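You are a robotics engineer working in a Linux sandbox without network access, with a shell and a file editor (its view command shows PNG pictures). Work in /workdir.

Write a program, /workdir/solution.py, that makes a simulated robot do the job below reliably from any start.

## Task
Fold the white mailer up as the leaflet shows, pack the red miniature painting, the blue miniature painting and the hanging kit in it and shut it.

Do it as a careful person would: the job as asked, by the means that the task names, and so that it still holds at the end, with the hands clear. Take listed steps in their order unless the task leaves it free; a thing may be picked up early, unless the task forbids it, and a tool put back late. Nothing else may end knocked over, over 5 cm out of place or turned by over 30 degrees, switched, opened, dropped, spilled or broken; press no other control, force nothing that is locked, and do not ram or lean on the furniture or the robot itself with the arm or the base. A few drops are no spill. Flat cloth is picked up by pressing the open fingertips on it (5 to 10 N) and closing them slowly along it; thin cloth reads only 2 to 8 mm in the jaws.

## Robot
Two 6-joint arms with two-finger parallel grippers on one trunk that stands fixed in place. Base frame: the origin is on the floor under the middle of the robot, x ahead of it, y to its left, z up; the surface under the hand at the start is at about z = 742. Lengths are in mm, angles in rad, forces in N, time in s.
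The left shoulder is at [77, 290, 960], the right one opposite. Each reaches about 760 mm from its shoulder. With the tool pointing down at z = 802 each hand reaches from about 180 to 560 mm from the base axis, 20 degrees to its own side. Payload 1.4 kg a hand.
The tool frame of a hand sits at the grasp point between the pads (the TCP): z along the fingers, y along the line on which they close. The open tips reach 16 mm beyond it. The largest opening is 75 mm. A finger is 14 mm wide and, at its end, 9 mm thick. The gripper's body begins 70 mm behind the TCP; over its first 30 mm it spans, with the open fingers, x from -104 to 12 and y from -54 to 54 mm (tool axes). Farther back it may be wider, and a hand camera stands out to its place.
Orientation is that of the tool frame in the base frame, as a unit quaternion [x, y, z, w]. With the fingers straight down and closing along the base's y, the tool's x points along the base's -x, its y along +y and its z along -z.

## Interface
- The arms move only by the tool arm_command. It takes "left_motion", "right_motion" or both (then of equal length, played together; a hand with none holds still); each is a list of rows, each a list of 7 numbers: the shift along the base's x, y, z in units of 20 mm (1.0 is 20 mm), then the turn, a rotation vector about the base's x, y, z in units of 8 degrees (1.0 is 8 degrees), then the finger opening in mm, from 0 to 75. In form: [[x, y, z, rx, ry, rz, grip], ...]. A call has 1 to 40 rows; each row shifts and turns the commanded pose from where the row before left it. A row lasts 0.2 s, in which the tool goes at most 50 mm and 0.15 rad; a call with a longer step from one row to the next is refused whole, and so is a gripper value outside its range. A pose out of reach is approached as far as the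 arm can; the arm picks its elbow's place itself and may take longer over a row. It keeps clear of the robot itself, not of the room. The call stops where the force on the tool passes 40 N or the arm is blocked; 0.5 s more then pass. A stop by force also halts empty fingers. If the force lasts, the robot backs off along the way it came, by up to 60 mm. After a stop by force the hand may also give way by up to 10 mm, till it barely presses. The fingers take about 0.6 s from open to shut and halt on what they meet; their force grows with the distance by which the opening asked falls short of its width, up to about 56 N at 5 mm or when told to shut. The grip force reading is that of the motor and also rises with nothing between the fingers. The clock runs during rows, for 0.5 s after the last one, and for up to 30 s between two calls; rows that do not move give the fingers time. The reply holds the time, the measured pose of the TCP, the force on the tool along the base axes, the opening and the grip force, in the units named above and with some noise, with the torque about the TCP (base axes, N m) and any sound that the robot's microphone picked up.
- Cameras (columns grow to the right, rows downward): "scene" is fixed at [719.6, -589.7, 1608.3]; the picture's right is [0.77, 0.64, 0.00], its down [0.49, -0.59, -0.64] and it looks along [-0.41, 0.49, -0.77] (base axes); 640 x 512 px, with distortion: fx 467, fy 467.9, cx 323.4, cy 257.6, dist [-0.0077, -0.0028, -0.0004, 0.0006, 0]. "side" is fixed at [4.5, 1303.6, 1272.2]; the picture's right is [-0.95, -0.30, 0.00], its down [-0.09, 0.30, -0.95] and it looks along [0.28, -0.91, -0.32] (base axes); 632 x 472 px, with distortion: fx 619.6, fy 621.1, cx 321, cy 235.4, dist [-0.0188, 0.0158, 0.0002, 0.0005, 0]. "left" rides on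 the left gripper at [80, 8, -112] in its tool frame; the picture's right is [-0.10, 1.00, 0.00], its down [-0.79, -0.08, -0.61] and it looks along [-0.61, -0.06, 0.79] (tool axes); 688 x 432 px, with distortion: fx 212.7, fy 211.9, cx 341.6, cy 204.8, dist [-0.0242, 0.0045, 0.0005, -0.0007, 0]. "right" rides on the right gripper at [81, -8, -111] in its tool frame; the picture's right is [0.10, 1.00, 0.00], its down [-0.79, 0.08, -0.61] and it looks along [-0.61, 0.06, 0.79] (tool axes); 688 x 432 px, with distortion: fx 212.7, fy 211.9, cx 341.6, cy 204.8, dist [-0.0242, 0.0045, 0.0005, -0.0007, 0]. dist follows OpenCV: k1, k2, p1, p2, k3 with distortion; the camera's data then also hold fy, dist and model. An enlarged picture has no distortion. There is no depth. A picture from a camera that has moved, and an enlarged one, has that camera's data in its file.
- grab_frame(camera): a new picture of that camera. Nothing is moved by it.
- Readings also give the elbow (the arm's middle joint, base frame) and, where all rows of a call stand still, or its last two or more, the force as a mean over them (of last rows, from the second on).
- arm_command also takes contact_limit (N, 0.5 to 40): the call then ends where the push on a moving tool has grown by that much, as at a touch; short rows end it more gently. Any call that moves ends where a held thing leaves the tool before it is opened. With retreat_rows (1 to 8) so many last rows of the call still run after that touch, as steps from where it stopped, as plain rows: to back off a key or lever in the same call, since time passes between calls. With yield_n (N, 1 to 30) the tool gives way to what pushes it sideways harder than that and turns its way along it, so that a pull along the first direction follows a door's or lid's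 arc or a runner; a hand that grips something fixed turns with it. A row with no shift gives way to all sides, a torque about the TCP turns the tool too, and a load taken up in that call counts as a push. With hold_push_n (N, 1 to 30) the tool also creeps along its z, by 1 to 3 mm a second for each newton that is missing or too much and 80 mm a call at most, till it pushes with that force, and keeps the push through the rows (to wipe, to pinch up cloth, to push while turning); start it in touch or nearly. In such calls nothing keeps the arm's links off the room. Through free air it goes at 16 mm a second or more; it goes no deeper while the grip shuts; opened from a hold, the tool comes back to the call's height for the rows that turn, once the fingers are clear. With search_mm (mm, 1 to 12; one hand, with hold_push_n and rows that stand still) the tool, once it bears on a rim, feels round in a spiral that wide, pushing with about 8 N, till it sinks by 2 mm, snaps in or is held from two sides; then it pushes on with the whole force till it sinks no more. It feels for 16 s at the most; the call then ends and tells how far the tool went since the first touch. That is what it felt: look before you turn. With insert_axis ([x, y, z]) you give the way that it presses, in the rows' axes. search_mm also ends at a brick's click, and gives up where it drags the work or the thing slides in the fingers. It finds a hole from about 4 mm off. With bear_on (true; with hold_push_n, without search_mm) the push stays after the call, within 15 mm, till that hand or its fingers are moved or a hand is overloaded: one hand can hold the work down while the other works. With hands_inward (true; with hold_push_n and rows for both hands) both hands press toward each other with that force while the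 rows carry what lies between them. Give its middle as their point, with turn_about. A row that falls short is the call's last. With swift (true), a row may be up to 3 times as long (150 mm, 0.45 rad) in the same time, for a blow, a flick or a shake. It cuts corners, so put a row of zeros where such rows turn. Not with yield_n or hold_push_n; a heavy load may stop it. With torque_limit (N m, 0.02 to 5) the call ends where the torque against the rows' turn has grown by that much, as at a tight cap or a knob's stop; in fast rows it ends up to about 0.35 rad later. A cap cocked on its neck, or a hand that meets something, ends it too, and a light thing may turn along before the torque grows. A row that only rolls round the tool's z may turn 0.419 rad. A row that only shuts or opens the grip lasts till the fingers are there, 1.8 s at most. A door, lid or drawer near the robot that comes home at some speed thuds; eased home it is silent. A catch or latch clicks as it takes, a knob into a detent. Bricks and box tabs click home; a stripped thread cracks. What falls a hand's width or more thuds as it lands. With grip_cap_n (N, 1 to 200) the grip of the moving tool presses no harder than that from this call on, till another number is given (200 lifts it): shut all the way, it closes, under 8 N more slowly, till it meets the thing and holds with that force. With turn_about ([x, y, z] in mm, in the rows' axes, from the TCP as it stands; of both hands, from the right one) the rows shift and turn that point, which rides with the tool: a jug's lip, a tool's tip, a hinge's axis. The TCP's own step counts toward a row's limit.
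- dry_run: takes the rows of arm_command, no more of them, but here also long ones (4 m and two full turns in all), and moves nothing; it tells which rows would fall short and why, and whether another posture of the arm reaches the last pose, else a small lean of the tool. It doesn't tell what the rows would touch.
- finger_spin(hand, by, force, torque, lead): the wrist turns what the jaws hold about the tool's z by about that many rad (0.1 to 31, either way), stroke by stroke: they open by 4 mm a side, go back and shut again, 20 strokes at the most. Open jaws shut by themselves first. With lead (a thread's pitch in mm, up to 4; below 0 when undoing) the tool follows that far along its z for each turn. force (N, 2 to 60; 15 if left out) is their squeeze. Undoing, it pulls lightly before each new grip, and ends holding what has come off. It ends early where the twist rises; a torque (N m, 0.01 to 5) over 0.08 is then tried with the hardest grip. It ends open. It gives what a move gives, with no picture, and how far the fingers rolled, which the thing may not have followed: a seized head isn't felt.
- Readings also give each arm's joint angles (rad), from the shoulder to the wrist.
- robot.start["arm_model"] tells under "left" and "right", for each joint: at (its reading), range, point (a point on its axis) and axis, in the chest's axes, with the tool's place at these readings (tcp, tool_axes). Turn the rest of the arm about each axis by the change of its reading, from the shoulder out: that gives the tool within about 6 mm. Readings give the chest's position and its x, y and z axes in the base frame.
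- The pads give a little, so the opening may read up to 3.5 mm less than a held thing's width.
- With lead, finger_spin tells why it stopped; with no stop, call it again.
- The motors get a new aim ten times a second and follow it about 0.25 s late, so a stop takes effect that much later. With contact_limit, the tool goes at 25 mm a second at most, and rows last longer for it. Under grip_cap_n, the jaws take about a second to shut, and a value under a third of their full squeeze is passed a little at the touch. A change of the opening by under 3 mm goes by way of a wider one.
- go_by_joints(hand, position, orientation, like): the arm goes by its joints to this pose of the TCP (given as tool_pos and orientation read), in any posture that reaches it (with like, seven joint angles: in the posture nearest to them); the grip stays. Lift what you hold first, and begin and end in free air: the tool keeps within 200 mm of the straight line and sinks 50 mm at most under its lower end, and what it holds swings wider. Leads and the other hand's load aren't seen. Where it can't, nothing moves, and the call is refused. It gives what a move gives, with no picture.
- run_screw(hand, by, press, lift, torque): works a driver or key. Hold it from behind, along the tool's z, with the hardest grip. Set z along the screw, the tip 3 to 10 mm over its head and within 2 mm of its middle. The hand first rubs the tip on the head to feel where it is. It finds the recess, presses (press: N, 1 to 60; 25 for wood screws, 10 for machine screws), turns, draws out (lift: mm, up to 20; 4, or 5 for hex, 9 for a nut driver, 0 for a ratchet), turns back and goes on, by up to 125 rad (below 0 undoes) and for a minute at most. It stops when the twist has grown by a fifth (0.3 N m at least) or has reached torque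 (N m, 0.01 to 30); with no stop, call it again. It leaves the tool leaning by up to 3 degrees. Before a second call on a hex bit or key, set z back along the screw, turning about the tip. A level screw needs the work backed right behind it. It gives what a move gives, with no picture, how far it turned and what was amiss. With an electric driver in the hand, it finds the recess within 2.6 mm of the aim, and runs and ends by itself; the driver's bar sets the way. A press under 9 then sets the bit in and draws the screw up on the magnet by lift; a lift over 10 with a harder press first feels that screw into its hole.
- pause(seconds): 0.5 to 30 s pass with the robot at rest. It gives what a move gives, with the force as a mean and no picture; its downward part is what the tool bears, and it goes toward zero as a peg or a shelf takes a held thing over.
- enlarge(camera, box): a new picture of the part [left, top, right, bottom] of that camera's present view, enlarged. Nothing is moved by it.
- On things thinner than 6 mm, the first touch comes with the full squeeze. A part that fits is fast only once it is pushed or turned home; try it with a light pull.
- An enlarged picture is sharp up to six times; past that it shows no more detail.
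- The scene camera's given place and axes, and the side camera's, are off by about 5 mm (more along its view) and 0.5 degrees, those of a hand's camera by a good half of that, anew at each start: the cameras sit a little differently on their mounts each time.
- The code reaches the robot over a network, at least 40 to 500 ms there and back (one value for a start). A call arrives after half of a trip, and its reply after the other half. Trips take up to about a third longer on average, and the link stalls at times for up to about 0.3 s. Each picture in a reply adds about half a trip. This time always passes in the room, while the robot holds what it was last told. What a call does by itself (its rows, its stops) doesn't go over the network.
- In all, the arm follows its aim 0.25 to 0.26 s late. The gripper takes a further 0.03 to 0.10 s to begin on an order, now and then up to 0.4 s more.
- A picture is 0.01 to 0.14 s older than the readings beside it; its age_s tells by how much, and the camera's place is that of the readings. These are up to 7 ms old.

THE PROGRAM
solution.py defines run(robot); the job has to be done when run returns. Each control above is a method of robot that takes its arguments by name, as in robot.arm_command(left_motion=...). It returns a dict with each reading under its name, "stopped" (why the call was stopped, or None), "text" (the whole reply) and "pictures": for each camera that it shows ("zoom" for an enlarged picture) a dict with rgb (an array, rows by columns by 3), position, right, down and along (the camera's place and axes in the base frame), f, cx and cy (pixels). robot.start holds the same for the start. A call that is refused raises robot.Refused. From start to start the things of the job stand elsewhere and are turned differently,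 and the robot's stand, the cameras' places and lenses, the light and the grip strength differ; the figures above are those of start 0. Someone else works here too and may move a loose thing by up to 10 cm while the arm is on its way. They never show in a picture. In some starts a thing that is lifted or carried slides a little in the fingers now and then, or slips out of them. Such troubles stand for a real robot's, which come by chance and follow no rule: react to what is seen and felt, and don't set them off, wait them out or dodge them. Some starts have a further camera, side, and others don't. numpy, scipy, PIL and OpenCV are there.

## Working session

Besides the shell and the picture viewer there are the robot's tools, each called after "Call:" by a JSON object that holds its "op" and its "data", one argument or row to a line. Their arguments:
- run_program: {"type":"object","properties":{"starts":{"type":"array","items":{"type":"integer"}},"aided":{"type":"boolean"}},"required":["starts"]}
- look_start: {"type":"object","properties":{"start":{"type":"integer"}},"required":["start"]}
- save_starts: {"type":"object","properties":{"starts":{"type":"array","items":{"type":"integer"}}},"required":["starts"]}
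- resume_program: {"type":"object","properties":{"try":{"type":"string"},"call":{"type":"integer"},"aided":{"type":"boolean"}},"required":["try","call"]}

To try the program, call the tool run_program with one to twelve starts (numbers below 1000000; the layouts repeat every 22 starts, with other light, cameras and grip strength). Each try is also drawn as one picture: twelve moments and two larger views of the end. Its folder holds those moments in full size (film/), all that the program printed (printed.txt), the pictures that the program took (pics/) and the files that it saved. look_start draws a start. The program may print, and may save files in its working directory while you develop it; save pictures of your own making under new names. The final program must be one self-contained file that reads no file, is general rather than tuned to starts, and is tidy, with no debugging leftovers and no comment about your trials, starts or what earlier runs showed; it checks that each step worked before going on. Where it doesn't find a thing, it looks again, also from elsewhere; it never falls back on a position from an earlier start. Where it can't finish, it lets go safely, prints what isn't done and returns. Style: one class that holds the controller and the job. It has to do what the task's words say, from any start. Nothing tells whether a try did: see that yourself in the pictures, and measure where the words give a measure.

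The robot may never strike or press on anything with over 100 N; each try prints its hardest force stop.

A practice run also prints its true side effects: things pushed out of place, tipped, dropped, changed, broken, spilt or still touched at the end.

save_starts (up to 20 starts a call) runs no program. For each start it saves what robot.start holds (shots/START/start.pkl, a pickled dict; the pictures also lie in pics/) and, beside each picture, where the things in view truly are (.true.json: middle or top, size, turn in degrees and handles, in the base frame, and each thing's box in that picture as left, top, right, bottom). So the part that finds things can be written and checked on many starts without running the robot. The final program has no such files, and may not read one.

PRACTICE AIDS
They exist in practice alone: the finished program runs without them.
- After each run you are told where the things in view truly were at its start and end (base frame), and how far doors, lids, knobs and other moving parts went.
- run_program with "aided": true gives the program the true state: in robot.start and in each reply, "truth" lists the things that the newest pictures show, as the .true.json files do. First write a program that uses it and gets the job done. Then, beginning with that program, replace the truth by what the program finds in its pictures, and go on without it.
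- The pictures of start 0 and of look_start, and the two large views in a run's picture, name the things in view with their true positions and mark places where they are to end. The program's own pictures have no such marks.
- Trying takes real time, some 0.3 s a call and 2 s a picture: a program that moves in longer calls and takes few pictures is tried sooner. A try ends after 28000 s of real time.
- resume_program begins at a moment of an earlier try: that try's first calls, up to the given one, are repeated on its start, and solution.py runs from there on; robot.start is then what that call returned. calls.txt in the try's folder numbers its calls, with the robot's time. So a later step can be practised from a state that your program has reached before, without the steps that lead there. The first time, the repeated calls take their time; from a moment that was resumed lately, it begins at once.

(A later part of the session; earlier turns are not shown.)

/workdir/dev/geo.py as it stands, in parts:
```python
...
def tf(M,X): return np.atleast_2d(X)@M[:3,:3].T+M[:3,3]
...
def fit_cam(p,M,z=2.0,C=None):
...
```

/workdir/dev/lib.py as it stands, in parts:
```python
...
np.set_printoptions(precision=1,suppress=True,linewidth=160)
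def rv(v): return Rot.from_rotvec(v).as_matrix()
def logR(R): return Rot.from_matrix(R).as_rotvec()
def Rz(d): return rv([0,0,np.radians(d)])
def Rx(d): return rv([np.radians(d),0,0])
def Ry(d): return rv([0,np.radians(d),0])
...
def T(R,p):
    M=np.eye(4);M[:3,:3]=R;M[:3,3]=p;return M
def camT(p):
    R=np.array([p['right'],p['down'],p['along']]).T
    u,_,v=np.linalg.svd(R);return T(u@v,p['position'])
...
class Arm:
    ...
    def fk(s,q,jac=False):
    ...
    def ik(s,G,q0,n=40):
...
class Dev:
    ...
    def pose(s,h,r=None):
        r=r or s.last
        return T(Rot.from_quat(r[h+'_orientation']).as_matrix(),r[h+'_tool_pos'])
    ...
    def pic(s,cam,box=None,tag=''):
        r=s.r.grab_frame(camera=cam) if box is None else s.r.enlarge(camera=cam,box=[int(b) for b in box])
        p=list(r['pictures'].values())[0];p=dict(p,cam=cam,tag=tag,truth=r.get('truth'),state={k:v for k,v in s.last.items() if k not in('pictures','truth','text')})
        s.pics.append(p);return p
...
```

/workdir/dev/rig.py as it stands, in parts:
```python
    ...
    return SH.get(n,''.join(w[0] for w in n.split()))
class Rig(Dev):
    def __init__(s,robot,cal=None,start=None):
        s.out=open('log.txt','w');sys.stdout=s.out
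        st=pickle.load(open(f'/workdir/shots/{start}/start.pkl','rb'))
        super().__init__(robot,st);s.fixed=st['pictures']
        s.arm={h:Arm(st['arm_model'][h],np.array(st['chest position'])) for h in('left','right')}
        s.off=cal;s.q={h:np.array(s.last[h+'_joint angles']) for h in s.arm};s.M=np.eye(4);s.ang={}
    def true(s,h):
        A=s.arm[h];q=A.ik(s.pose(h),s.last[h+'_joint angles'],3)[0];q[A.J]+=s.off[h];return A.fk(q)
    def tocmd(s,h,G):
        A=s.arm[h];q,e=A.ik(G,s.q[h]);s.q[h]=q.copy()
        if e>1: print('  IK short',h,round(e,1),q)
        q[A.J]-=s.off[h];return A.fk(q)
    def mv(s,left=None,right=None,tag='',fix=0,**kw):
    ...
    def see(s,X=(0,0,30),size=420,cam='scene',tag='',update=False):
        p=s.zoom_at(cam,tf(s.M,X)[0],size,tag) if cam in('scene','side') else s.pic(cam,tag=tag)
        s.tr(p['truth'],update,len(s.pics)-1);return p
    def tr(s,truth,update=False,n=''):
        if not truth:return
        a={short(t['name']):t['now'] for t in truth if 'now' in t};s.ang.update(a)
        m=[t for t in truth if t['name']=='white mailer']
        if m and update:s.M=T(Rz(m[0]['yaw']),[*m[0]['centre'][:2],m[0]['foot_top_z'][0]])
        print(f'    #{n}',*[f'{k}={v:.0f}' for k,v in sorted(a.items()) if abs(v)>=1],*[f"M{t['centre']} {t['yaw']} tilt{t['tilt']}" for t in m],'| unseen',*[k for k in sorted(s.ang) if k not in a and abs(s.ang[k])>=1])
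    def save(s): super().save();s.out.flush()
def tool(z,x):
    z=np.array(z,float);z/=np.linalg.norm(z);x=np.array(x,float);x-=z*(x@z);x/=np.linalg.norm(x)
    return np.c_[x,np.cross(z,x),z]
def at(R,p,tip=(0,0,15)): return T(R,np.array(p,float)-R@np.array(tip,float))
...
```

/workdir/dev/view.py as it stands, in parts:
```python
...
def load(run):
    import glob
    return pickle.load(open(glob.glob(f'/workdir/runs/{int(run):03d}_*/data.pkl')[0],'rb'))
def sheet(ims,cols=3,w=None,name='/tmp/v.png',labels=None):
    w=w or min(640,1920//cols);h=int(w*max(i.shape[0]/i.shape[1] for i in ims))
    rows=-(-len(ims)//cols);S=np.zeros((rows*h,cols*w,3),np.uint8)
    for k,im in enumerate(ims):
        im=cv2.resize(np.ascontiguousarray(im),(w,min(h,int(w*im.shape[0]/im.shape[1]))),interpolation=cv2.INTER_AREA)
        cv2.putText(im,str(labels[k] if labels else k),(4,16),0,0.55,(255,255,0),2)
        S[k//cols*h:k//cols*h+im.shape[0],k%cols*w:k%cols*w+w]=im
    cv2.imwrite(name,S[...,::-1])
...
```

```bash
cd /workdir/dev; ls -la --time-style=full-iso ../runs/007*/solution.py ../runs/007*/data.pkl; cat > t5.py <<'E'
from view import *
from geo import *
np.set_printoptions(precision=2)
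out={}
for s,c,yaw in((33,[418,12,742.3],-104),(37,[415,-68,742.3],-68)):
    D=pickle.load(open(f'../runs/007_start{s}/data.pkl','rb'));st=pickle.load(open(f'../shots/{s}/start.pkl','rb'))
    M=T(Rz(yaw),c);res=[]
    for p in D['pics']:
        if p['tag']!='view':continue
        C,n,e,obs=fit_cam(p,M);h=p['cam'];S=p['state']
        Tl=T(Rot.from_quat(S[h+'_orientation']).as_matrix(),S[h+'_tool_pos'])
        res.append(dict(h=h,q=np.array(S[h+'_joint angles']),C=C,C0=camT(p),Tl=Tl,n=n,e=e,F=S[h+'_ft_force']))
    out[s]=res;print(s,[(r['n'],round(r['e'],2)) for r in res if r['e']>.22 or r['n']<100])
    for h in('left','right'):
        m=np.array([np.r_[(np.linalg.inv(r['Tl'])@r['C0'])[:3,3],np.degrees(logR((np.linalg.inv(r['Tl'])@r['C0'])[:3,:3]))] for r in res if r['h']==h]);print(m.mean(0),m.std(0))
pickle.dump(out,open('/tmp/cal2.pkl','wb'))
sheet([p['rgb'] for p in D['pics'] if p['tag']=='tips'],3,500)
E
python3 t5.py
cat > t6.py <<'E'
from view import *
from geo import *
np.set_printoptions(precision=2)
out=pickle.load(open('/tmp/cal2.pkl','rb'))
def grav(A,q):
    M,J,P=A.fk(q,True);g=np.array([0,0,-1.]);c=M[:3,3]-M[:3,2]*110-M[:3,0]*44
    return np.array([J[3:,j]@(np.cross(c-P[j],g)*1.+(j<3)*np.cross(P[3]-P[j],g)*1.+(j<2)*np.cross(P[2]-P[j],g)*1.3) for j in range(6)])/100
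for s in out:
  st=pickle.load(open(f'../shots/{s}/start.pkl','rb'))
  for h in('left','right'):
    A=Arm(st['arm_model'][h],np.array(st['chest position']))
    R=[r for r in out[s] if r['h']==h and r['e']<.3 and r['n']>90]
    ms=[np.linalg.inv(r['Tl'])@r['C0'] for r in R];mount=T(Rot.from_matrix([m[:3,:3] for m in ms]).mean().as_matrix(),np.mean([m[:3,3] for m in ms],0));mi=np.linalg.inv(mount)
    Q=[A.ik(r['C0']@mi,r['q'])[0] for r in R];TAU=[grav(A,q) for q in Q]
    DIR=[np.sign(Q[i]-Q[i-1])[A.J]*(i>0) for i in range(len(Q))]
    groups=dict(off=(6,2),cam=(6,None),sag=(6,1),base=(6,None),lash=(6,.5),dir=(6,.5),scale=(6,1))
    for use in('off cam','off cam sag','off cam sag base','off cam sag base lash','off cam sag base dir','off cam sag base scale'):
        use=use.split()
        def f(x):
            v={k:np.zeros(6) for k in groups};v.update({k:x[6*i:6*i+6] for i,k in enumerate(use)});e=[]
            for r,q,tau,dr in zip(R,Q,TAU,DIR):
                qq=q.copy();qq[A.J]+=np.radians(v['off']+v['sag']*tau+v['lash']*np.tanh(tau/.1)+v['dir']*dr+v['scale']*(q-A.at)[A.J])
                B=T(np.eye(3),[400,0,742])@T(rv(np.radians(v['base'][:3])),v['base'][3:])@T(np.eye(3),[-400,0,-742])
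                E1=B@A.fk(qq)@mount@T(rv(np.radians(v['cam'][:3])),v['cam'][3:])@mi;E2=r['C']@mi
                e+=[*(E1[:3,3]-E2[:3,3]),*(3*np.degrees(logR(E1[:3,:3]@E2[:3,:3].T)))]
            return np.r_[e,x*0.2]
        n=6*len(use);r=least_squares(f,np.zeros(n),loss='soft_l1');e=r.fun[:-n].reshape(-1,6)
        print(s,h,len(R),use[-1],'rms',e.std(0)/[1,1,1,3,3,3],r.x[-6:] if len(use)!=4 else r.x)
E
python3 t6.py
```

```text
-rw-r--r-- 1 agent agent 52244176 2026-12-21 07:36:23.506870928 +0000 ../runs/007_start33/data.pkl
-rw-r--r-- 1 agent agent     1471 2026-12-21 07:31:36.602795520 +0000 ../runs/007_start33/solution.py
-rw-r--r-- 1 agent agent 52243856 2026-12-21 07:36:08.102871078 +0000 ../runs/007_start37/data.pkl
-rw-r--r-- 1 agent agent     1471 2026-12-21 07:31:38.397263468 +0000 ../runs/007_start37/solution.py
33 [(236, np.float64(0.24))]
[  79.89    7.71 -110.27  -28.48  -31.36   91.71] [0.57 0.41 0.32 0.07 0.08 0.06]
[  80.51   -7.95 -111.65  -30.57  -27.7    81.03] [0.54 0.66 0.2  0.07 0.07 0.07]
37 [(252, np.float64(0.25))]
[  80.34    7.33 -110.56  -28.48  -31.33   91.75] [0.83 0.76 0.33 0.07 0.07 0.06]
[  80.31   -7.41 -111.37  -30.59  -27.71   81.09] [0.65 0.56 0.22 0.06 0.07 0.05]
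33 left 26 cam rms [1.47 1.36 1.54 0.14 0.12 0.19] [-0.23  0.23  0.41  0.12  2.51 -0.17]
33 left 26 sag rms [1.01 0.97 1.42 0.14 0.21 0.19] [ 0.    0.04  0.14 -0.22  1.27 -0.01]
33 left 26 base rms [0.44 0.58 0.3  0.06 0.08 0.11] [-1.27 -0.5   0.39 -1.49 -3.59 -0.27 -0.23  0.3   0.21  0.2   0.83  2.48 -0.    0.05  0.05  0.34  0.99 -0.    0.37 -0.63 -0.24 -4.12  3.86  1.49]
33 left 26 lash rms [0.37 0.51 0.3  0.08 0.08 0.1 ] [ 0.   -0.27  0.2   0.06  0.41 -0.04]
33 left 26 dir rms [0.25 0.38 0.3  0.05 0.07 0.08] [-0.1  -0.   -0.   -0.   -0.02 -0.02]
33 left 26 scale rms [0.45 0.57 0.3  0.06 0.06 0.1 ] [-0.12 -0.67 -0.17 -0.32 -0.42  0.02]
33 right 26 cam rms [1.83 2.39 1.97 0.34 0.31 0.23] [-0.2  -0.6   0.4   0.1   3.73 -4.13]
33 right 26 sag rms [0.98 2.   1.54 0.5  0.45 0.23] [ 0.    0.07  0.23 -1.    0.02  0.  ]
33 right 26 base rms [0.54 0.63 0.39 0.11 0.12 0.16] [ 0.04 -0.83  0.73 -2.98 -1.74 -0.14 -0.03 -0.74  0.68 -0.54  0.05  1.01  0.    0.08 -0.06  0.4   0.43 -0.01 -0.22 -0.73 -0.65 -6.16 -4.14  3.36]
33 right 26 lash rms [0.53 0.61 0.39 0.11 0.12 0.16] [ 0.   -0.44  0.41 -0.04  0.15 -0.07]
33 right 26 dir rms [0.38 0.42 0.39 0.1  0.09 0.08] [-0.13  0.01  0.01 -0.01 -0.07 -0.03]
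33 right 26 scale rms [0.45 0.49 0.44 0.1  0.09 0.12] [-0.42 -0.14 -0.22 -0.27 -0.72 -0.05]
37 left 26 cam rms [1.08 1.21 1.38 0.16 0.15 0.23] [-0.24  0.18 -0.29  0.9   2.73  3.55]
37 left 26 sag rms [0.85 1.14 1.39 0.18 0.12 0.24] [ 0.    0.02 -0.08  0.52 -0.6  -0.06]
37 left 26 base rms [0.62 0.75 0.36 0.09 0.09 0.12] [-0.9   0.02  0.21  1.32 -0.08 -0.92 -0.31  0.19 -0.34  0.73  3.14  2.13  0.    0.04  0.01  0.46  0.44 -0.05  0.24 -1.01 -0.47  5.12 -3.81  3.04]
37 left 26 lash rms [0.52 0.65 0.35 0.09 0.07 0.11] [ 0.    0.06  0.11  0.19  0.56 -0.39]
37 left 26 dir rms [0.31 0.36 0.39 0.09 0.08 0.05] [-0.13 -0.02 -0.   -0.01 -0.04 -0.06]
37 left 26 scale rms [0.61 0.73 0.34 0.08 0.08 0.13] [-0.18 -0.35  0.05  0.03  0.02 -0.02]
37 right 26 cam rms [0.68 0.98 0.68 0.19 0.11 0.12] [ 0.    0.15 -0.28 -0.25 -1.09 -2.72]
37 right 26 sag rms [0.58 0.92 0.63 0.16 0.11 0.13] [-0.    0.02  0.03  0.65 -0.21  0.03]
37 right 26 base rms [0.43 0.56 0.29 0.09 0.11 0.12] [ 0.54 -0.47  0.31 -0.51  1.6  -1.1  -0.11  0.11 -0.18 -0.31 -1.03 -2.67 -0.    0.06  0.08  0.58  0.93 -0.03  0.09 -0.92  0.26  3.73  3.29  4.07]
37 right 26 lash rms [0.43 0.54 0.31 0.07 0.1  0.12] [ 0.   -0.26  0.15  0.13  0.08 -0.28]
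37 right 26 dir rms [0.31 0.26 0.29 0.08 0.09 0.05] [-0.14 -0.    0.   -0.01 -0.04 -0.01]
37 right 26 scale rms [0.38 0.5  0.24 0.07 0.09 0.09] [-0.35 -0.99 -0.11 -0.89 -0.2  -0.03]
```

View /tmp/v.png

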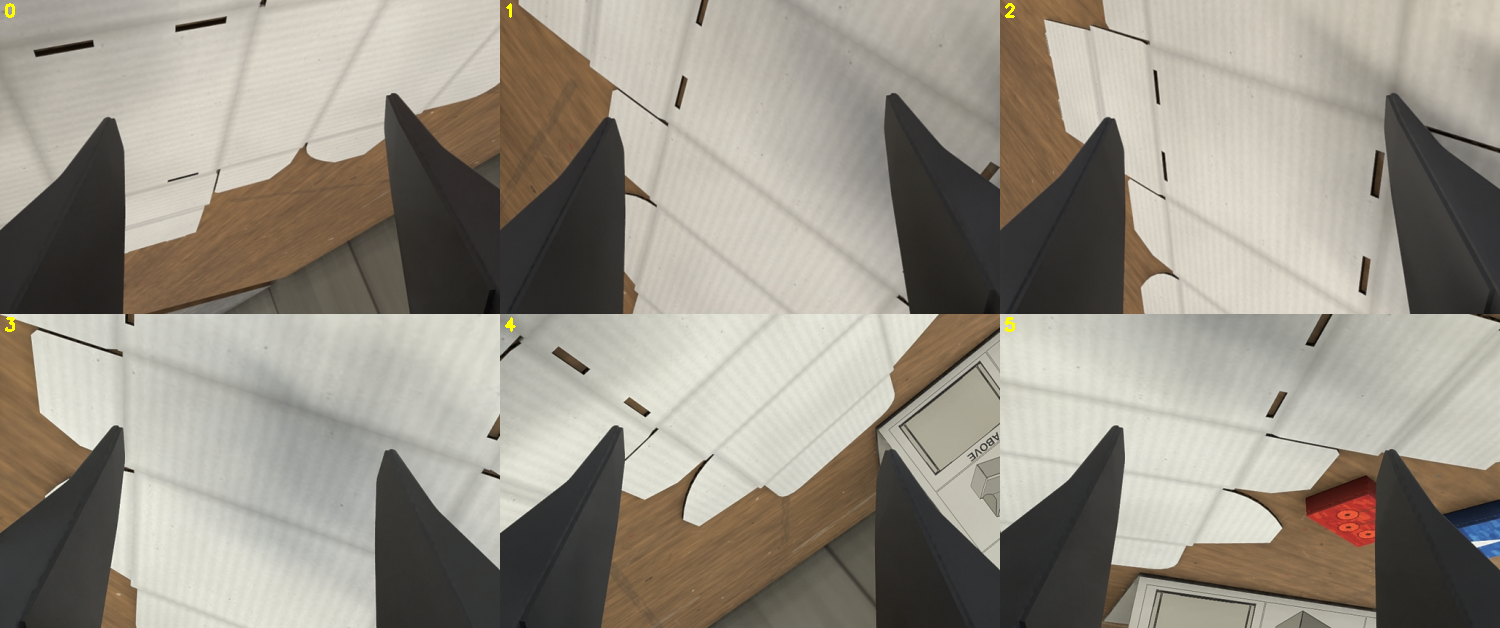

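```bash
cd /workdir/dev; python3 - <<'E'
s=open('lib.py').read()
s=s.replace("def rv(v): return Rot.from_rotvec(v).as_matrix()","def rv(v): return cv2.Rodrigues(np.array(v,float))[0]")
open('lib.py','w').write(s)
s=open('rig.py').read()
s=s.replace("""        A=s.arm[h];q=A.ik(s.pose(h),s.last[h+'_joint angles'],3)[0];q[A.J]+=s.off[h];return A.fk(q)""",
"""        A=s.arm[h];q=A.ik(s.pose(h),s.last[h+'_joint angles'],3)[0];return truefk(A,q,s.off[h])""")
s=s.replace("""        A=s.arm[h];q,e=A.ik(G,s.q[h]);s.q[h]=q.copy()
        if e>1: print('  IK short',h,round(e,1),q)
        q[A.J]-=s.off[h];return A.fk(q)""","""        A=s.arm[h];q=s.q[h];C=G
        for i in range(3):
            q,e=A.ik(C,q);C=G@np.linalg.inv(truefk(A,q,s.off[h]))@A.fk(q)
        s.q[h]=q.copy()
        if e>1: print('  IK short',h,round(e,1),q)
        return C""")
s=s.replace("class Rig(Dev):","""def grav(A,q):
    M,J,P=A.fk(q,True);g=np.array([0,0,-1.]);c=M[:3,3]-M[:3,2]*110-M[:3,0]*44
    W=np.array([(c-P[j])+(j<3)*(P[3]-P[j])+(j<2)*(P[2]-P[j])*1.3 for j in range(6)])
    return (J[3:].T*np.cross(W,g)).sum(1)/100
def truefk(A,q,x,tau=None):
    qq=np.array(q,float);qq[A.J]+=np.radians(x[:6]+x[12:18]*(grav(A,q) if tau is None else tau))
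    R=rv(np.radians(x[18:21]));c=np.array([400,0,742.])
    return T(R,c-R@c+x[21:24])@A.fk(qq)
class Rig(Dev):""")
s=s.replace("        s.off=cal;","        s.off=cal or pickle.load(open(f'/workdir/dev/cal{start}.pkl','rb'));")
s=s.replace("m[0]['foot_top_z'][0]])","742.3])")
s=s.replace("    def save(s): super()","""    def cam_pose(s,h,z=2.0):
        "true tool pose in the mailer frame from the hand camera"
        p=s.pic(h,tag='pose');x=s.off[h];mo=s.off['mount'+h]@T(rv(np.radians(x[6:9])),x[9:12])
        C,n,e,_=fit_cam(p,s.M,z,s.true(h)@mo);return np.linalg.inv(s.M)@C@np.linalg.inv(mo),n,e
    def save(s): super()""")
open('rig.py','w').write(s)
E
cat > t7.py <<'E'
from view import *
from rig import *
np.set_printoptions(precision=2)
out=pickle.load(open('/tmp/cal2.pkl','rb'))
for s in out:
  st=pickle.load(open(f'../shots/{s}/start.pkl','rb'));cal={}
  for h in('left','right'):
    A=Arm(st['arm_model'][h],np.array(st['chest position']))
    R=[r for r in out[s] if r['h']==h and r['e']<.3 and r['n']>90]
    ms=[np.linalg.inv(r['Tl'])@r['C0'] for r in R];mount=T(Rot.from_matrix([m[:3,:3] for m in ms]).mean().as_matrix(),np.mean([m[:3,3] for m in ms],0));mi=np.linalg.inv(mount)
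    Q=[A.ik(r['C0']@mi,r['q'])[0] for r in R];TAU=[grav(A,q) for q in Q]
    def f(x):
        e=[]
        for r,q,tau in zip(R,Q,TAU):
            E1=truefk(A,q,x,tau)@mount@T(rv(np.radians(x[6:9])),x[9:12])@mi;E2=r['C']@mi
            e+=[*(E1[:3,3]-E2[:3,3]),*(4*np.degrees(logR(E1[:3,:3]@E2[:3,:3].T)))]
        return np.r_[np.array(e)/.5,x/np.r_[[1.5]*6,[.3]*3,[2.5]*3,[.6]*6,[.7]*3,[4]*3]]
    r=least_squares(f,np.zeros(24));cal[h]=r.x;cal['mount'+h]=mount;print(r.x)
  pickle.dump(cal,open(f'cal{s}.pkl','wb'))
E
python3 t7.py
cd ..; cat > solution.py <<'E'
import sys; sys.path.insert(0,'/workdir/dev')
from rig import *
def run(robot):
    d=Rig(robot,None,33); d.tr(robot.start['truth'],True)
    try: job(d)
    finally: d.save()
def job(d):
    RL=tool([.35,0,-1],[0,-1,0])
    d.mv(left=(at(RL,[-20,0,25]),0),fix=1,tag='above')
    d.mv(left=at(RL,[-20,0,-20]),tag='hold',step=5)
    for tilt,pit in((0,0),(15,0),(30,0),(45,0),(60,0),(25,25),(25,-25)):
        RR=Ry(tilt)@Rx(pit)@tool([0,0,-1],[0,-1,0]); tip=(0,-39,15)
        x=340 if tilt==0 else 275
        d.mv(right=at(RR,[x,0,25],tip),tag=f'tilt {tilt} {pit}')
        d.mv(right=at(RR,[x,0,-5],tip),tag='down',step=3)
        Tt=np.linalg.inv(d.M)@d.true('right');C,n,e=d.cam_pose('right')
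        print('   tip model',tf(Tt,tip)[0],'cam',tf(C,tip)[0],n,round(e,2),'up dir',C[2,:3]*100)
        d.mv(right=at(RR,[x,0,25],tip),tag='up')
    RR=Ry(25)@tool([0,0,-1],[0,-1,0]); tip=(0,-37.5,16)
    d.mv(right=at(RR,[252,0,15],tip),tag='above',fix=1)
    d.mv(right=at(RR,[252,0,-2],tip),tag='down',step=3)
    d.mv(right=at(RR,[234,0,-2],tip),tag='in',step=3)
    d.see((245,0,0),130)
    for x,z in ((234,2),(234,6),(234,12),(232,20),(222,40)):
        d.mv(right=at(RR,[x,0,z],tip),tag=f'up{z}',step=1)
        print('    tip',tf(np.linalg.inv(d.M)@d.true('right'),tip))
        d.see((200,0,0),250)
E
```

```text
[-1.11 -0.39  0.32 -1.52 -3.58 -0.24 -0.23  0.28  0.22  0.24  0.76  2.56  0.    0.04  0.05  0.34  0.88 -0.    0.4  -0.59 -0.09 -3.72  5.12  1.42]
[-0.11 -0.65  0.71 -3.09 -1.74  0.73 -0.02 -0.2  -0.02 -2.41 -0.1   1.04 -0.    0.07 -0.06  0.41  0.36 -0.   -0.24 -0.68 -0.53 -7.35 -3.56  3.71]
[-0.73  0.18  0.11  1.34 -0.08 -0.55 -0.3  -0.03 -0.05  1.49  3.22  1.98 -0.    0.04  0.02  0.44  0.53 -0.    0.17 -1.08 -0.31  6.17 -2.99  3.75]
[ 0.58 -0.32  0.37 -0.61  1.6  -1.27 -0.11  0.01 -0.06  0.06 -0.97 -2.72  0.    0.05  0.08  0.56  0.87 -0.    0.08 -0.91  0.21  3.88  3.05  4.5 ]
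```

Call:
{"op": "run_program", "data": {
  "starts": [33],
  "aided": true
}}

```text
start 33: the program ran to its end; ended at 74 s after 46 calls; force stops 0; side effects: art mailer is still touched; picture: runs/008_start33/film.png
truly, at the start (base frame, mm): white mailer middle [418.0, 12.0, 743.0], turned -104.0 degrees; red miniature painting middle [507.0, 312.0, 750.0], turned -134.0 degrees; white mailer inside top [422.0, 11.0, 745.0], turned -104.0 degrees; blue miniature painting middle [572.0, 193.0, 750.0], turned -17.0 degrees; hanging kit middle [402.0, -290.0, 750.0], turned 173.0 degrees; white mailer right front ear middle [301.0, -78.0, 743.0], turned to -0.0 degrees (shut 90.0, open 0.0); white mailer right outer wall middle [387.0, -114.0, 743.0], turned to -0.0 degrees (shut 90.0, open 0.0); white mailer right wall top middle [377.0, -153.0, 743.0], turned to 0.0 degrees (shut 90.0, open 0.0); white mailer front wall middle [328.0, 34.0, 743.0], turned to 0.0 degrees (shut 90.0, open 0.0); white mailer right inner wall middle [368.0, -191.0, 743.0], turned to 0.0 degrees (shut 90.0, open 0.0); white mailer right back ear middle [479.0, -122.0, 743.0], turned to 0.0 degrees (shut 90.0, open 0.0); white mailer back wall middle [508.0, -11.0, 743.0], turned to -0.0 degrees (shut 90.0, open 0.0); white mailer left front ear middle [356.0, 146.0, 743.0], turned to -0.0 degrees (shut 90.0, open 0.0); white mailer left outer wall middle [449.0, 138.0, 743.0], turned to -0.0 degrees (shut 90.0, open 0.0); white mailer right lid wing middle [570.0, -138.0, 743.0], turned to 0.0 degrees (shut 90.0, open 0.0); white mailer left back ear middle [534.0, 102.0, 743.0], turned to 0.0 degrees (shut 90.0, open 0.0)
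truly, at the end (base frame, mm): white mailer middle [418.0, 11.0, 743.0], turned -104.0 degrees; red miniature painting middle [507.0, 312.0, 750.0], turned -134.0 degrees; white mailer inside top [422.0, 10.0, 745.0], turned -104.0 degrees; blue miniature painting middle [572.0, 193.0, 750.0], turned -17.0 degrees; hanging kit middle [402.0, -287.0, 750.0], turned 173.0 degrees; white mailer right inner wall middle [368.0, -192.0, 743.0], turned to -0.0 degrees (shut 90.0, open 0.0); white mailer right wall top middle [377.0, -154.0, 743.0], turned to -0.0 degrees (shut 90.0, open 0.0); white mailer back wall middle [508.0, -11.0, 743.0], turned to 0.0 degrees (shut 90.0, open 0.0); white mailer right outer wall middle [387.0, -115.0, 743.0], turned to 0.0 degrees (shut 90.0, open 0.0); white mailer front wall middle [328.0, 34.0, 743.0], turned to 0.0 degrees (shut 90.0, open 0.0); white mailer left outer wall middle [449.0, 138.0, 743.0], turned to 0.0 degrees (shut 90.0, open 0.0); white mailer left back ear middle [534.0, 101.0, 743.0], turned to 0.0 degrees (shut 90.0, open 0.0); white mailer left front ear middle [357.0, 145.0, 744.0], turned to 0.0 degrees (shut 90.0, open 0.0); white mailer right back ear middle [479.0, -122.0, 744.0], turned to 0.0 degrees (shut 90.0, open 0.0); white mailer right front ear middle [301.0, -79.0, 744.0], turned to 0.0 degrees (shut 90.0, open 0.0); white mailer left wall top middle [459.0, 176.0, 743.0], turned to -0.0 degrees (shut 90.0, open 0.0)
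truly, parts that move: white mailer right front ear turns from 90 (shut) to 0 (open) degrees: -0 at the start, -0 to -0 on the way, 0 at the end; white mailer right outer wall turns from 90 (shut) to 0 (open) degrees: -0 at the start, -0 to -0 on the way, 0 at the end; white mailer right wall top turns from 90 (shut) to 0 (open) degrees: 0 at the start, 0 to 0 on the way, -0 at the end; white mailer front wall turns from 90 (shut) to 0 (open) degrees: 0 at the start, 0 to 0 on the way, 0 at the end; white mailer right inner wall turns from 90 (shut) to 0 (open) degrees: 0 at the start, 0 to 0 on the way, -0 at the end; white mailer right back ear turns from 90 (shut) to 0 (open) degrees: 0 at the start, 0 to 0 on the way, 0 at the end; white mailer back wall turns from 90 (shut) to 0 (open) degrees: -0 at the start, -0 to -0 on the way, 0 at the end; white mailer left front ear turns from 90 (shut) to 0 (open) degrees: -0 at the start, -0 to -0 on the way, 0 at the end
```

```bash
cd /workdir; ./v 7: 3 500 | grep -v "\] up \|\] tilt"
```

```text
/workdir/runs/008_start33
    # M[418.0, 12.0, 743.0] -104.0 tilt0 | unseen
[6.2] above l:[-24.6   1.1  40.1] e[-0.6  1.2  1.2] F[ 0.4 -2.4  0.2] w0.1  
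[8.7] hold l:[-24.8   0.1  19.9] e[-0.   0.2 25.7] F[-3.3 -5.3 10.3] w0.1  
[14.6] down r:[299.5   1.2  16.8] e[-1.5  1.2  6.7] F[ 0.3 -1.4  4.9] w75.3  
   tip model [338.4   1.4   1.4] cam [337.9   2.3   1. ] 189 0.13 up dir [  -0.3    1.2 -100. ]
[20.4] down r:[241.4   1.2  32.1] e[ 0.2  1.2 12.5] F[ 1.5 -3.5  9.7] w75.2  
   tip model [275.1   1.5   7.4] cam [275.5   2.6   7. ] 158 0.1 up dir [ -0.3  26.3 -96.5]
[26.1] down r:[248.1   0.   43.1] e[-0.5  0.1 15.6] F[ 1.7 -3.6 13. ] w74.8  
   tip model [274.4   0.1  10.6] cam [274.6   1.2  10.5] 270 0.14 up dir [ -0.1  50.2 -86.5]
[31.9] down r:[256.4   1.   53.2] e[-1.8  1.2 20. ] F[ 4.3 -2.3 10.7] w74.5  
   tip model [272.2   0.4  14.5] cam [273.3   1.9  14.7] 296 0.12 up dir [  1.1  73.2 -68.1]
[37.7] down r:[264.3   2.3  59.8] e[-4.5  2.8 23.3] F[ 2.5 -2.1 10.5] w74.3  
   tip model [268.1   1.5  18.2] cam [268.2   3.5  18.6] 293 0.1 up dir [  1.5  90.1 -43.4]
[44.1] down r:[244.1  -5.6  34.7] e[-1.2  0.7 10.9] F[ 4.7 -6.9 18.2] w74.5  
   tip model [273.6   0.9   5.9] cam [274.5   2.7   5.9] 201 0.11 up dir [-38.8  42.9 -81.6]
[51.0] down r:[244.3   7.1  51.6] e[-1.   0.9 27.9] F[ 2.2  5.  10.4] w74.5  
   tip model [274.    0.2  23. ] cam [275.1   1.2  22.3] 265 0.14 up dir [ 39.7  42.  -81.6]
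[55.1] above r:[225.   -1.2  44.7] e[ 0.  -0.8 -0.4] F[ 0.4  2.  -0.4] w75.1  
[57.0] down r:[224.6   0.6  34.8] e[-0.1  0.6  6.5] F[ 0.9 -0.8  5.2] w74.8  
[59.0] in r:[216.    1.   33.6] e[9.3 0.9 5.5] F[ 4.7 -2.5  5.5] w74.9  
    #7 M[418.0, 11.0, 743.0] -104.0 tilt0 | unseen
[61.0] up2 r:[215.8   1.   33.7] e[9.1 0.8 1.6] F[3.7 0.4 2.5] w74.9  
    tip [[243.8   0.8   4.1]]
    #8 M[418.0, 11.0, 743.0] -104.0 tilt0 | unseen
[63.1] up6 r:[211.2  -0.8  34.8] e[ 4.5 -0.8 -1.3] F[ 0.7 -0.6  0.2] w74.9  
    tip [[239.   -0.8   5. ]]
    #9 M[418.0, 11.0, 743.0] -104.0 tilt0 | unseen
[65.3] up12 r:[210.1  -0.   39.4] e[ 3.4 -0.1 -2.8] F[ 0.5  0.  -0.3] w74.9  
    tip [[237.8  -0.1   9.4]]
    #10 M[418.0, 11.0, 743.0] -104.0 tilt0 | unseen
[68.2] up20 r:[208.7  -0.8  46.7] e[ 3.9 -0.9 -3.5] F[ 0.6 -0.  -1. ] w74.9  
    tip [[236.3  -0.9  16.7]]
    #11 M[418.0, 11.0, 743.0] -104.0 tilt0 | unseen
[73.8] up40 r:[198.7   0.5  68.3] e[ 3.9  0.4 -1.9] F[ 1.1  0.3 -1.5] w74.9  
    tip [[226.2   0.4  38.2]]
    #12 M[418.0, 11.0, 743.0] -104.0 tilt0 | unseen
```

View /tmp/v.png

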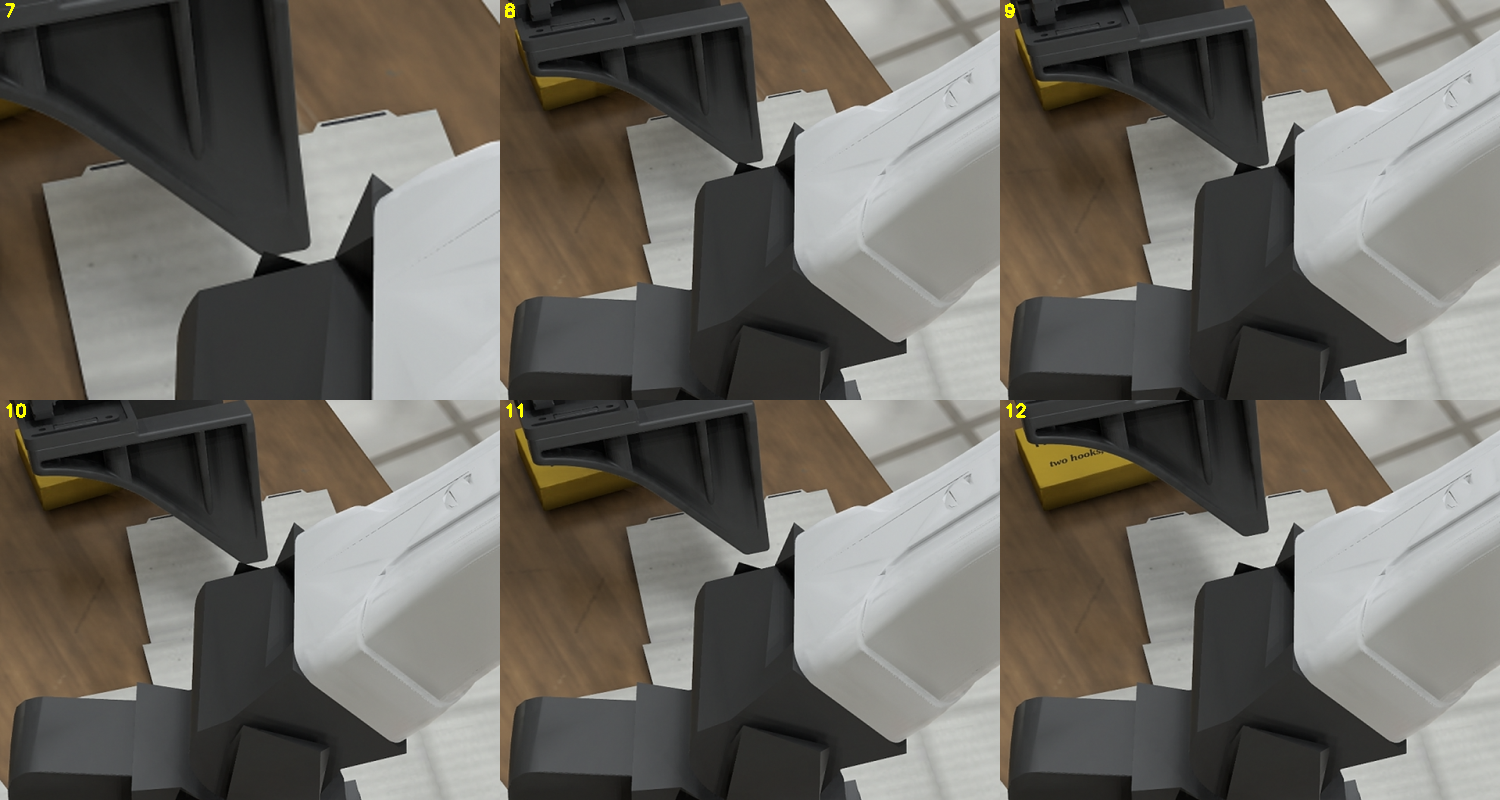

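```bash
cd /workdir; cat > solution.py <<'E'
import sys; sys.path.insert(0,'/workdir/dev')
from rig import *
def run(robot):
    d=Rig(robot,None,33); d.tr(robot.start['truth'],True)
    try: job(d)
    finally: d.save()
def job(d):
    RL=tool([.5,0,-1],[0,-1,0])
    RR=Rx(5)@tool([0,0,-1],[1,0,0]); tip=(0,37.5,16); print(RR@tip)
    d.mv(left=(at(RL,[-60,10,25]),0),right=at(RR,[45,-139,20],tip),fix=1,tag='above')
    d.mv(left=at(RL,[-60,10,-20]),right=at(RR,[45,-139,-4],tip),tag='hold',step=5)
    def P(a,r): return at(RR,[45,-56.5-r*np.cos(np.radians(a)),1+r*np.sin(np.radians(a))],tip)
    def rep(): print('    tip',tf(np.linalg.inv(d.M)@d.true('right'),tip));d.see(cam='right')
    rep()
    d.mv(right=at(RR,[45,-118,-4],tip),tag='in',step=3);rep()
    for a in (4,10,20,30):
        d.mv(right=P(a,62),tag=f'a{a}',step=1.5);rep()
    a0=30
    for a in (45,60,90,110,130,150):
        d.mv(right=[P(x,60) for x in np.arange(a0,a+1,5)],tag=f'a{a}',step=5);rep()
        if a>=60:
            a0=a-60
            d.mv(right=[P(x,60) for x in np.arange(a,a0-1,-5)],tag=f'back',step=8);rep()
        else:a0=a
    d.r.pause(seconds=20);d.see()
E
```

```text
(no output)
```

Call:
{"op": "run_program", "data": {
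  "starts": [33],
  "aided": true
}}

```text
start 33: the program ran to its end; ended at 96 s after 38 calls; force stops 0; side effects: art mailer is still touched; picture: runs/009_start33/film.png
truly, at the start (base frame, mm): white mailer middle [418.0, 12.0, 743.0], turned -104.0 degrees; red miniature painting middle [507.0, 312.0, 750.0], turned -134.0 degrees; white mailer inside top [422.0, 11.0, 745.0], turned -104.0 degrees; blue miniature painting middle [572.0, 193.0, 750.0], turned -17.0 degrees; hanging kit middle [402.0, -290.0, 750.0], turned 173.0 degrees; white mailer right front ear middle [301.0, -78.0, 743.0], turned to -0.0 degrees (shut 90.0, open 0.0); white mailer right outer wall middle [387.0, -114.0, 743.0], turned to -0.0 degrees (shut 90.0, open 0.0); white mailer right wall top middle [377.0, -153.0, 743.0], turned to 0.0 degrees (shut 90.0, open 0.0); white mailer front wall middle [328.0, 34.0, 743.0], turned to 0.0 degrees (shut 90.0, open 0.0); white mailer right inner wall middle [368.0, -191.0, 743.0], turned to 0.0 degrees (shut 90.0, open 0.0); white mailer right back ear middle [479.0, -122.0, 743.0], turned to 0.0 degrees (shut 90.0, open 0.0); white mailer back wall middle [508.0, -11.0, 743.0], turned to -0.0 degrees (shut 90.0, open 0.0); white mailer left front ear middle [356.0, 146.0, 743.0], turned to -0.0 degrees (shut 90.0, open 0.0); white mailer left outer wall middle [449.0, 138.0, 743.0], turned to -0.0 degrees (shut 90.0, open 0.0); white mailer right lid wing middle [570.0, -138.0, 743.0], turned to 0.0 degrees (shut 90.0, open 0.0); white mailer left back ear middle [534.0, 102.0, 743.0], turned to 0.0 degrees (shut 90.0, open 0.0)
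truly, at the end (base frame, mm): white mailer middle [418.0, 11.0, 743.0], turned -104.0 degrees; red miniature painting middle [507.0, 312.0, 750.0], turned -134.0 degrees; white mailer inside top [422.0, 10.0, 745.0], turned -104.0 degrees; blue miniature painting middle [572.0, 193.0, 750.0], turned -17.0 degrees; hanging kit middle [402.0, -290.0, 750.0], turned 173.0 degrees; white mailer left outer wall middle [449.0, 137.0, 744.0], turned to 0.0 degrees (shut 90.0, open 0.0); white mailer left back ear middle [535.0, 101.0, 744.0], turned to 0.0 degrees (shut 90.0, open 0.0); white mailer left wall top middle [459.0, 176.0, 744.0], turned to -0.0 degrees (shut 90.0, open 0.0); white mailer back wall middle [509.0, -12.0, 743.0], turned to 0.0 degrees (shut 90.0, open 0.0); white mailer left front ear middle [357.0, 144.0, 744.0], turned to 0.0 degrees (shut 90.0, open 0.0); white mailer front wall middle [328.0, 33.0, 744.0], turned to 0.0 degrees (shut 90.0, open 0.0); white mailer right front ear middle [302.0, -79.0, 744.0], turned to -0.0 degrees (shut 90.0, open 0.0); white mailer left inner wall middle [468.0, 214.0, 744.0], turned to -0.0 degrees (shut 90.0, open 0.0); white mailer right outer wall middle [387.0, -116.0, 743.0], turned to -0.0 degrees (shut 90.0, open 0.0); white mailer left lid wing middle [623.0, 73.0, 743.0], turned to 0.0 degrees (shut 90.0, open 0.0); white mailer right wall top middle [378.0, -154.0, 744.0], turned to -0.0 degrees (shut 90.0, open 0.0)
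truly, parts that move: white mailer right front ear turns from 90 (shut) to 0 (open) degrees: -0 at the start, -0 to -0 on the way, -0 at the end; white mailer right outer wall turns from 90 (shut) to 0 (open) degrees: -0 at the start, -0 to -0 on the way, -0 at the end; white mailer right wall top turns from 90 (shut) to 0 (open) degrees: 0 at the start, 0 to 0 on the way, -0 at the end; white mailer front wall turns from 90 (shut) to 0 (open) degrees: 0 at the start, 0 to 0.1 on the way, 0 at the end; white mailer right inner wall turns from 90 (shut) to 0 (open) degrees: 0 at the start, 0 to 0 on the way, 0 at the end; white mailer right back ear turns from 90 (shut) to 0 (open) degrees: 0 at the start, 0 to 0 on the way, -0 at the end; white mailer back wall turns from 90 (shut) to 0 (open) degrees: -0 at the start, -0 to -0 on the way, 0 at the end; white mailer left front ear turns from 90 (shut) to 0 (open) degrees: -0 at the start, -0 to -0 on the way, 0 at the end
```

```bash
cd /workdir; ./v 1,3,5,7,9,10,15,17 4 420 | cut -c1-200
```

```text
/workdir/runs/009_start33
    # M[418.0, 12.0, 743.0] -104.0 tilt0 | unseen
[  0.  -36.  -19.2]
[6.0] above l:[-67.   10.4  39.1] e[-1.2 -0.2  1.7] F[-1.1 -4.6  1. ] w0.1 r:[  45.1 -102.4   39.1] e[0.  1.  2.6] F[-0.8  0.9  0.8] w75.3  
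[8.6] hold l:[-66.6  10.1  19.7] e[-0.1  0.1 26.2] F[-2.6 -2.   9.7] w0.1 r:[  44.5 -102.6   19.2] e[-0.4  0.5  3.9] F[ 1.2 -1.   0.7] w75.3  
    tip [[  44.3 -138.5    0. ]]
    #0 M[418.0, 11.0, 743.0] -104.0 tilt0 | unseen
[11.1] in r:[ 45.  -93.7  17.2] e[  0.2 -11.5   2.1] F[ 3.6 -5.3 -0.2] w75.3  
    tip [[  45.  -130.2   -0.9]]
    #1 M[418.0, 11.0, 743.0] -104.0 tilt0 | unseen
[13.5] a4 r:[ 43.7 -91.   20. ] e[-1.2 -8.5 -4.5] F[-0.7 -1.5 -0.2] w75.3  
    tip [[  43.6 -127.4    1.6]]
    #2 M[418.0, 11.0, 743.0] -104.0 tilt0 | unseen
[15.6] a10 r:[ 45.  -85.5  27.1] e[ 0.1 -3.9 -3.9] F[ 0.6  0.  -1.1] w75.3  
    tip [[  44.8 -121.7    8.4]]
    #3 M[418.0, 11.0, 743.0] -104.0 tilt0 | unseen
[18.2] a20 r:[ 45.8 -83.2  37.5] e[ 0.8 -4.4 -4. ] F[-0.6  0.  -0.3] w75.3  
    tip [[  45.5 -119.5   18.8]]
    #4 M[418.0, 11.0, 743.0] -104.0 tilt0 | unseen
[20.9] a30 r:[ 44.5 -78.1  47.2] e[-0.5 -3.9 -4. ] F[ 0.8 -0.3 -1.2] w75.3  
    tip [[  44.3 -114.4   28.5]]
    #5 M[418.0, 11.0, 743.0] -104.0 tilt0 | unseen
[23.4] a45 r:[ 44.7 -67.5  58.8] e[-0.3 -4.5 -3.8] F[-0.1  0.2 -1.1] w75.3  
    tip [[  44.4 -103.7   40.1]]
    #6 M[418.0, 11.0, 743.0] -104.0 tilt0 | unseen
[25.9] a60 r:[ 43.7 -54.9  70.9] e[-1.2 -4.3 -1.3] F[ 1.1 -1.   0.1] w75.3  
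    tip [[ 43.5 -91.   52. ]]
    #7 M[418.0, 11.0, 743.0] -104.0 tilt0 | unseen
[29.8] back r:[ 43.3 -81.5  24.1] e[-1.6 -0.9  3.7] F[0.6 0.4 0.7] w75.3  
    tip [[  43.1 -117.6    5.3]]
    #8 M[418.0, 11.0, 743.0] -104.0 tilt0 | unseen
[38.5] a90 r:[ 43.3 -26.   82. ] e[-1.6 -5.4  1.6] F[ 1.7 -1.2  0.3] w75.3  
    tip [[ 43.  -62.   62.7]]
    #9 M[418.0, 11.0, 743.0] -104.0 tilt0 | unseen
[42.3] back r:[ 45.3 -76.1  51.5] e[ 0.4 -3.5  1.4] F[-0.7  0.6  0.8] w75.3  
    tip [[  45.3 -112.2   32.7]]
    #10 M[418.0, 11.0, 743.0] -104.0 tilt0 | unseen
[49.2] a110 r:[ 43.8 -24.9  82. ] e[ -0.8 -24.3   5.3] F[ 1.6 -1.5 -0.7] w75.3  ['right hand out of reach, approached as far as the arm can: row 28 (row 28: the arm would meet the other arm; short by 
    tip [[ 43.6 -60.9  62.8]]
    #11 M[418.0, 11.0, 743.0] -104.0 tilt0 | unseen
[53.1] back r:[ 47.3 -82.1  67.2] e[  2.5 -22.5   1.3] F[ 2.2 -0.4  0.7] w75.3  
    tip [[  47.5 -118.2   48.2]]
    #12 M[418.0, 11.0, 743.0] -104.0 tilt0 | unseen
[59.5] a130 r:[ 44.7 -24.2  83.5] e[  0.4 -41.2  17.4] F[ 2.6 -0.4  0.1] w75.3  ['right hand out of reach, approached as far as the arm can: row 26 (row 26: the arm would meet the other arm; short by 
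    tip [[ 44.6 -60.   64.1]]
    #13 M[418.0, 11.0, 743.0] -104.0 tilt0 | unseen
[63.3] back r:[ 47.2 -82.1  89.5] e[  2.8 -39.9  13.3] F[-2.1  1.7  0. ] w75.3  
    tip [[  47.5 -118.1   70.5]]
    #14 M[418.0, 11.0, 743.0] -104.0 tilt0 | unseen
[71.2] a150 r:[ 45.6 -25.2  84.3] e[  1.6 -55.3  34.2] F[ 1.6 -2.   0.8] w75.3  
    tip [[ 45.6 -61.1  64.9]]
    #15 M[418.0, 11.0, 743.0] -104.0 tilt0 | unseen
[74.9] back r:[ 46.3 -74.6 109. ] e[  2.3 -52.6  29.1] F[-1.7  0.6 -0.2] w75.3  
    tip [[  46.6 -110.6   89.8]]
    #16 M[418.0, 11.0, 743.0] -104.0 tilt0 | unseen
    #17 M[418.0, 11.0, 743.0] -104.0 tilt0 | unseen
```

View /tmp/v.png

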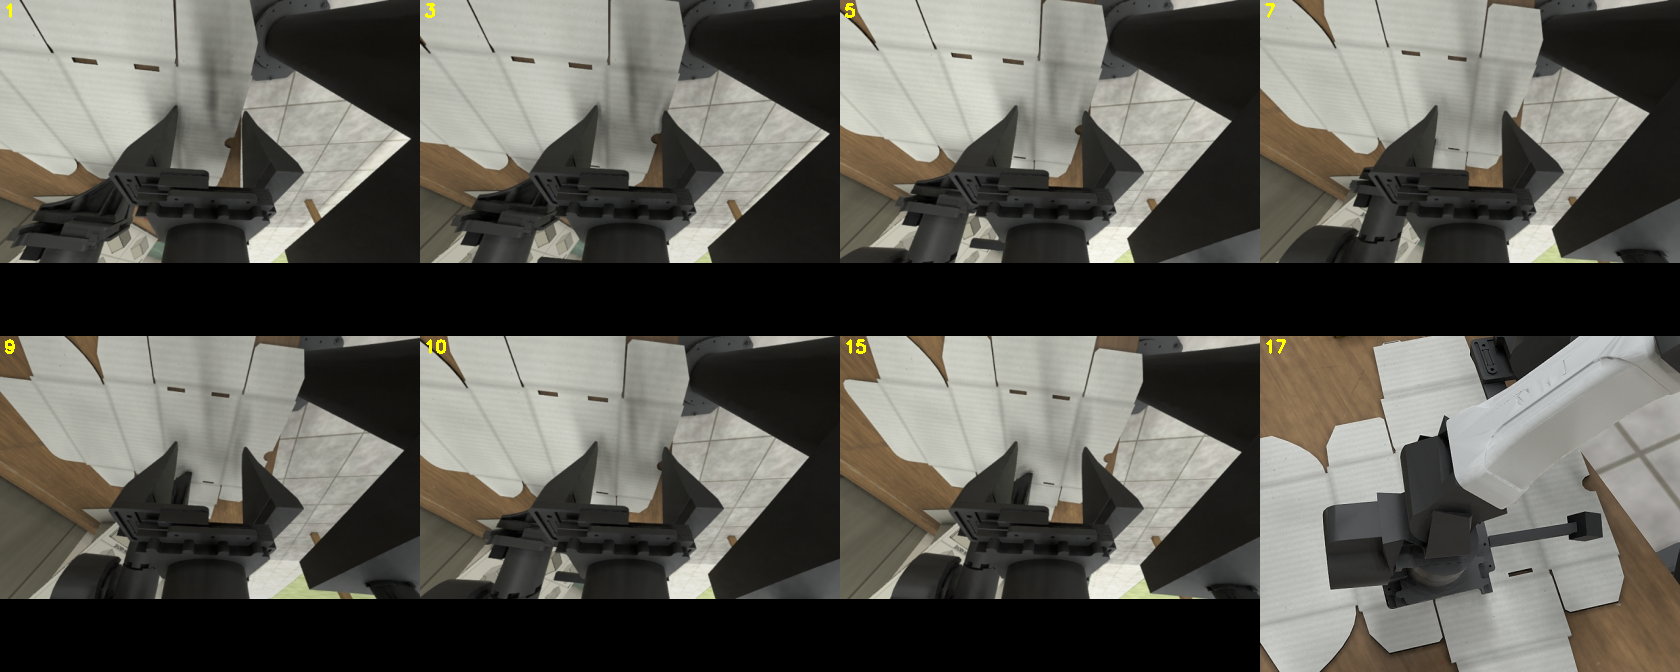

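```bash
cd /workdir; cat > solution.py <<'E'
import sys; sys.path.insert(0,'/workdir/dev')
from rig import *
def run(robot):
    d=Rig(robot,None,33); d.tr(robot.start['truth'],True)
    try: job(d)
    finally: d.save()
def job(d):
    d.go(left=T(DOWN,[300,450,950]),quiet=True)
    np.set_printoptions(precision=2)
    for w,tilt,pit in((75,0,0),(75,5,0),(75,12,0),(75,25,0),(75,45,0),(75,60,0),(75,-25,0),(75,10,20),(75,10,45),(75,10,60),(75,10,-15),(75,10,-30),(0,0,0),(0,30,0),(0,60,0)):
        RR=Ry(tilt)@Rx(pit)@tool([0,0,-1],[0,-1,0]); tip=(0,-w/2*(1 if tilt>=0 else -1),16)
        P=[60,0] if pit>=0 else [80,-60]
        if pit>30:P=[60,100]
        d.mv(right=(at(RR,[*P,25],tip),w),tag=f'tilt {tilt} {pit}')
        d.mv(right=[at(RR,[*P,10],tip)],tag='down',step=5)
        d.mv(right=[at(RR,[*P,0],tip)]*2,tag='down',step=3)
        Tt=np.linalg.inv(d.M)@d.true('right')
        print('   W',w,tilt,pit,'tip',tf(Tt,tip)[0]-[*P,0],'up',Tt[2,:3],d.last['right_ft_force'][2])
        d.mv(right=at(RR,[*P,30],tip),tag='up')
    # holding hard, pushing hard at the inner wall
    RL=tool([.5,0,-1],[0,-1,0])
    RR=Ry(3)@tool([0,0,-1],[0,-1,0]); tip=(0,-37.5,16)
    d.mv(right=(at(RR,[252,0,40],tip),75),tag='above')
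    d.mv(left=(at(RL,[-20,0,25]),0),right=at(RR,[252,0,20],tip),fix=1,tag='above')
    d.mv(left=at(RL,[-20,0,-50]),right=at(RR,[252,0,-5],tip),tag='hold',step=8)
    def rep(): print('    tip',tf(np.linalg.inv(d.M)@d.true('right'),tip));d.see(cam='right')
    d.mv(right=at(RR,[215,0,-5],tip),tag='in',step=3);rep()
    for x,z in ((215,1),(215,5),(215,9),(215,14),(215,22),(205,40)):
        d.mv(right=at(RR,[x,0,z],tip),tag=f'up{z}',step=1.5);rep()
E
```

```text
(no output)
```

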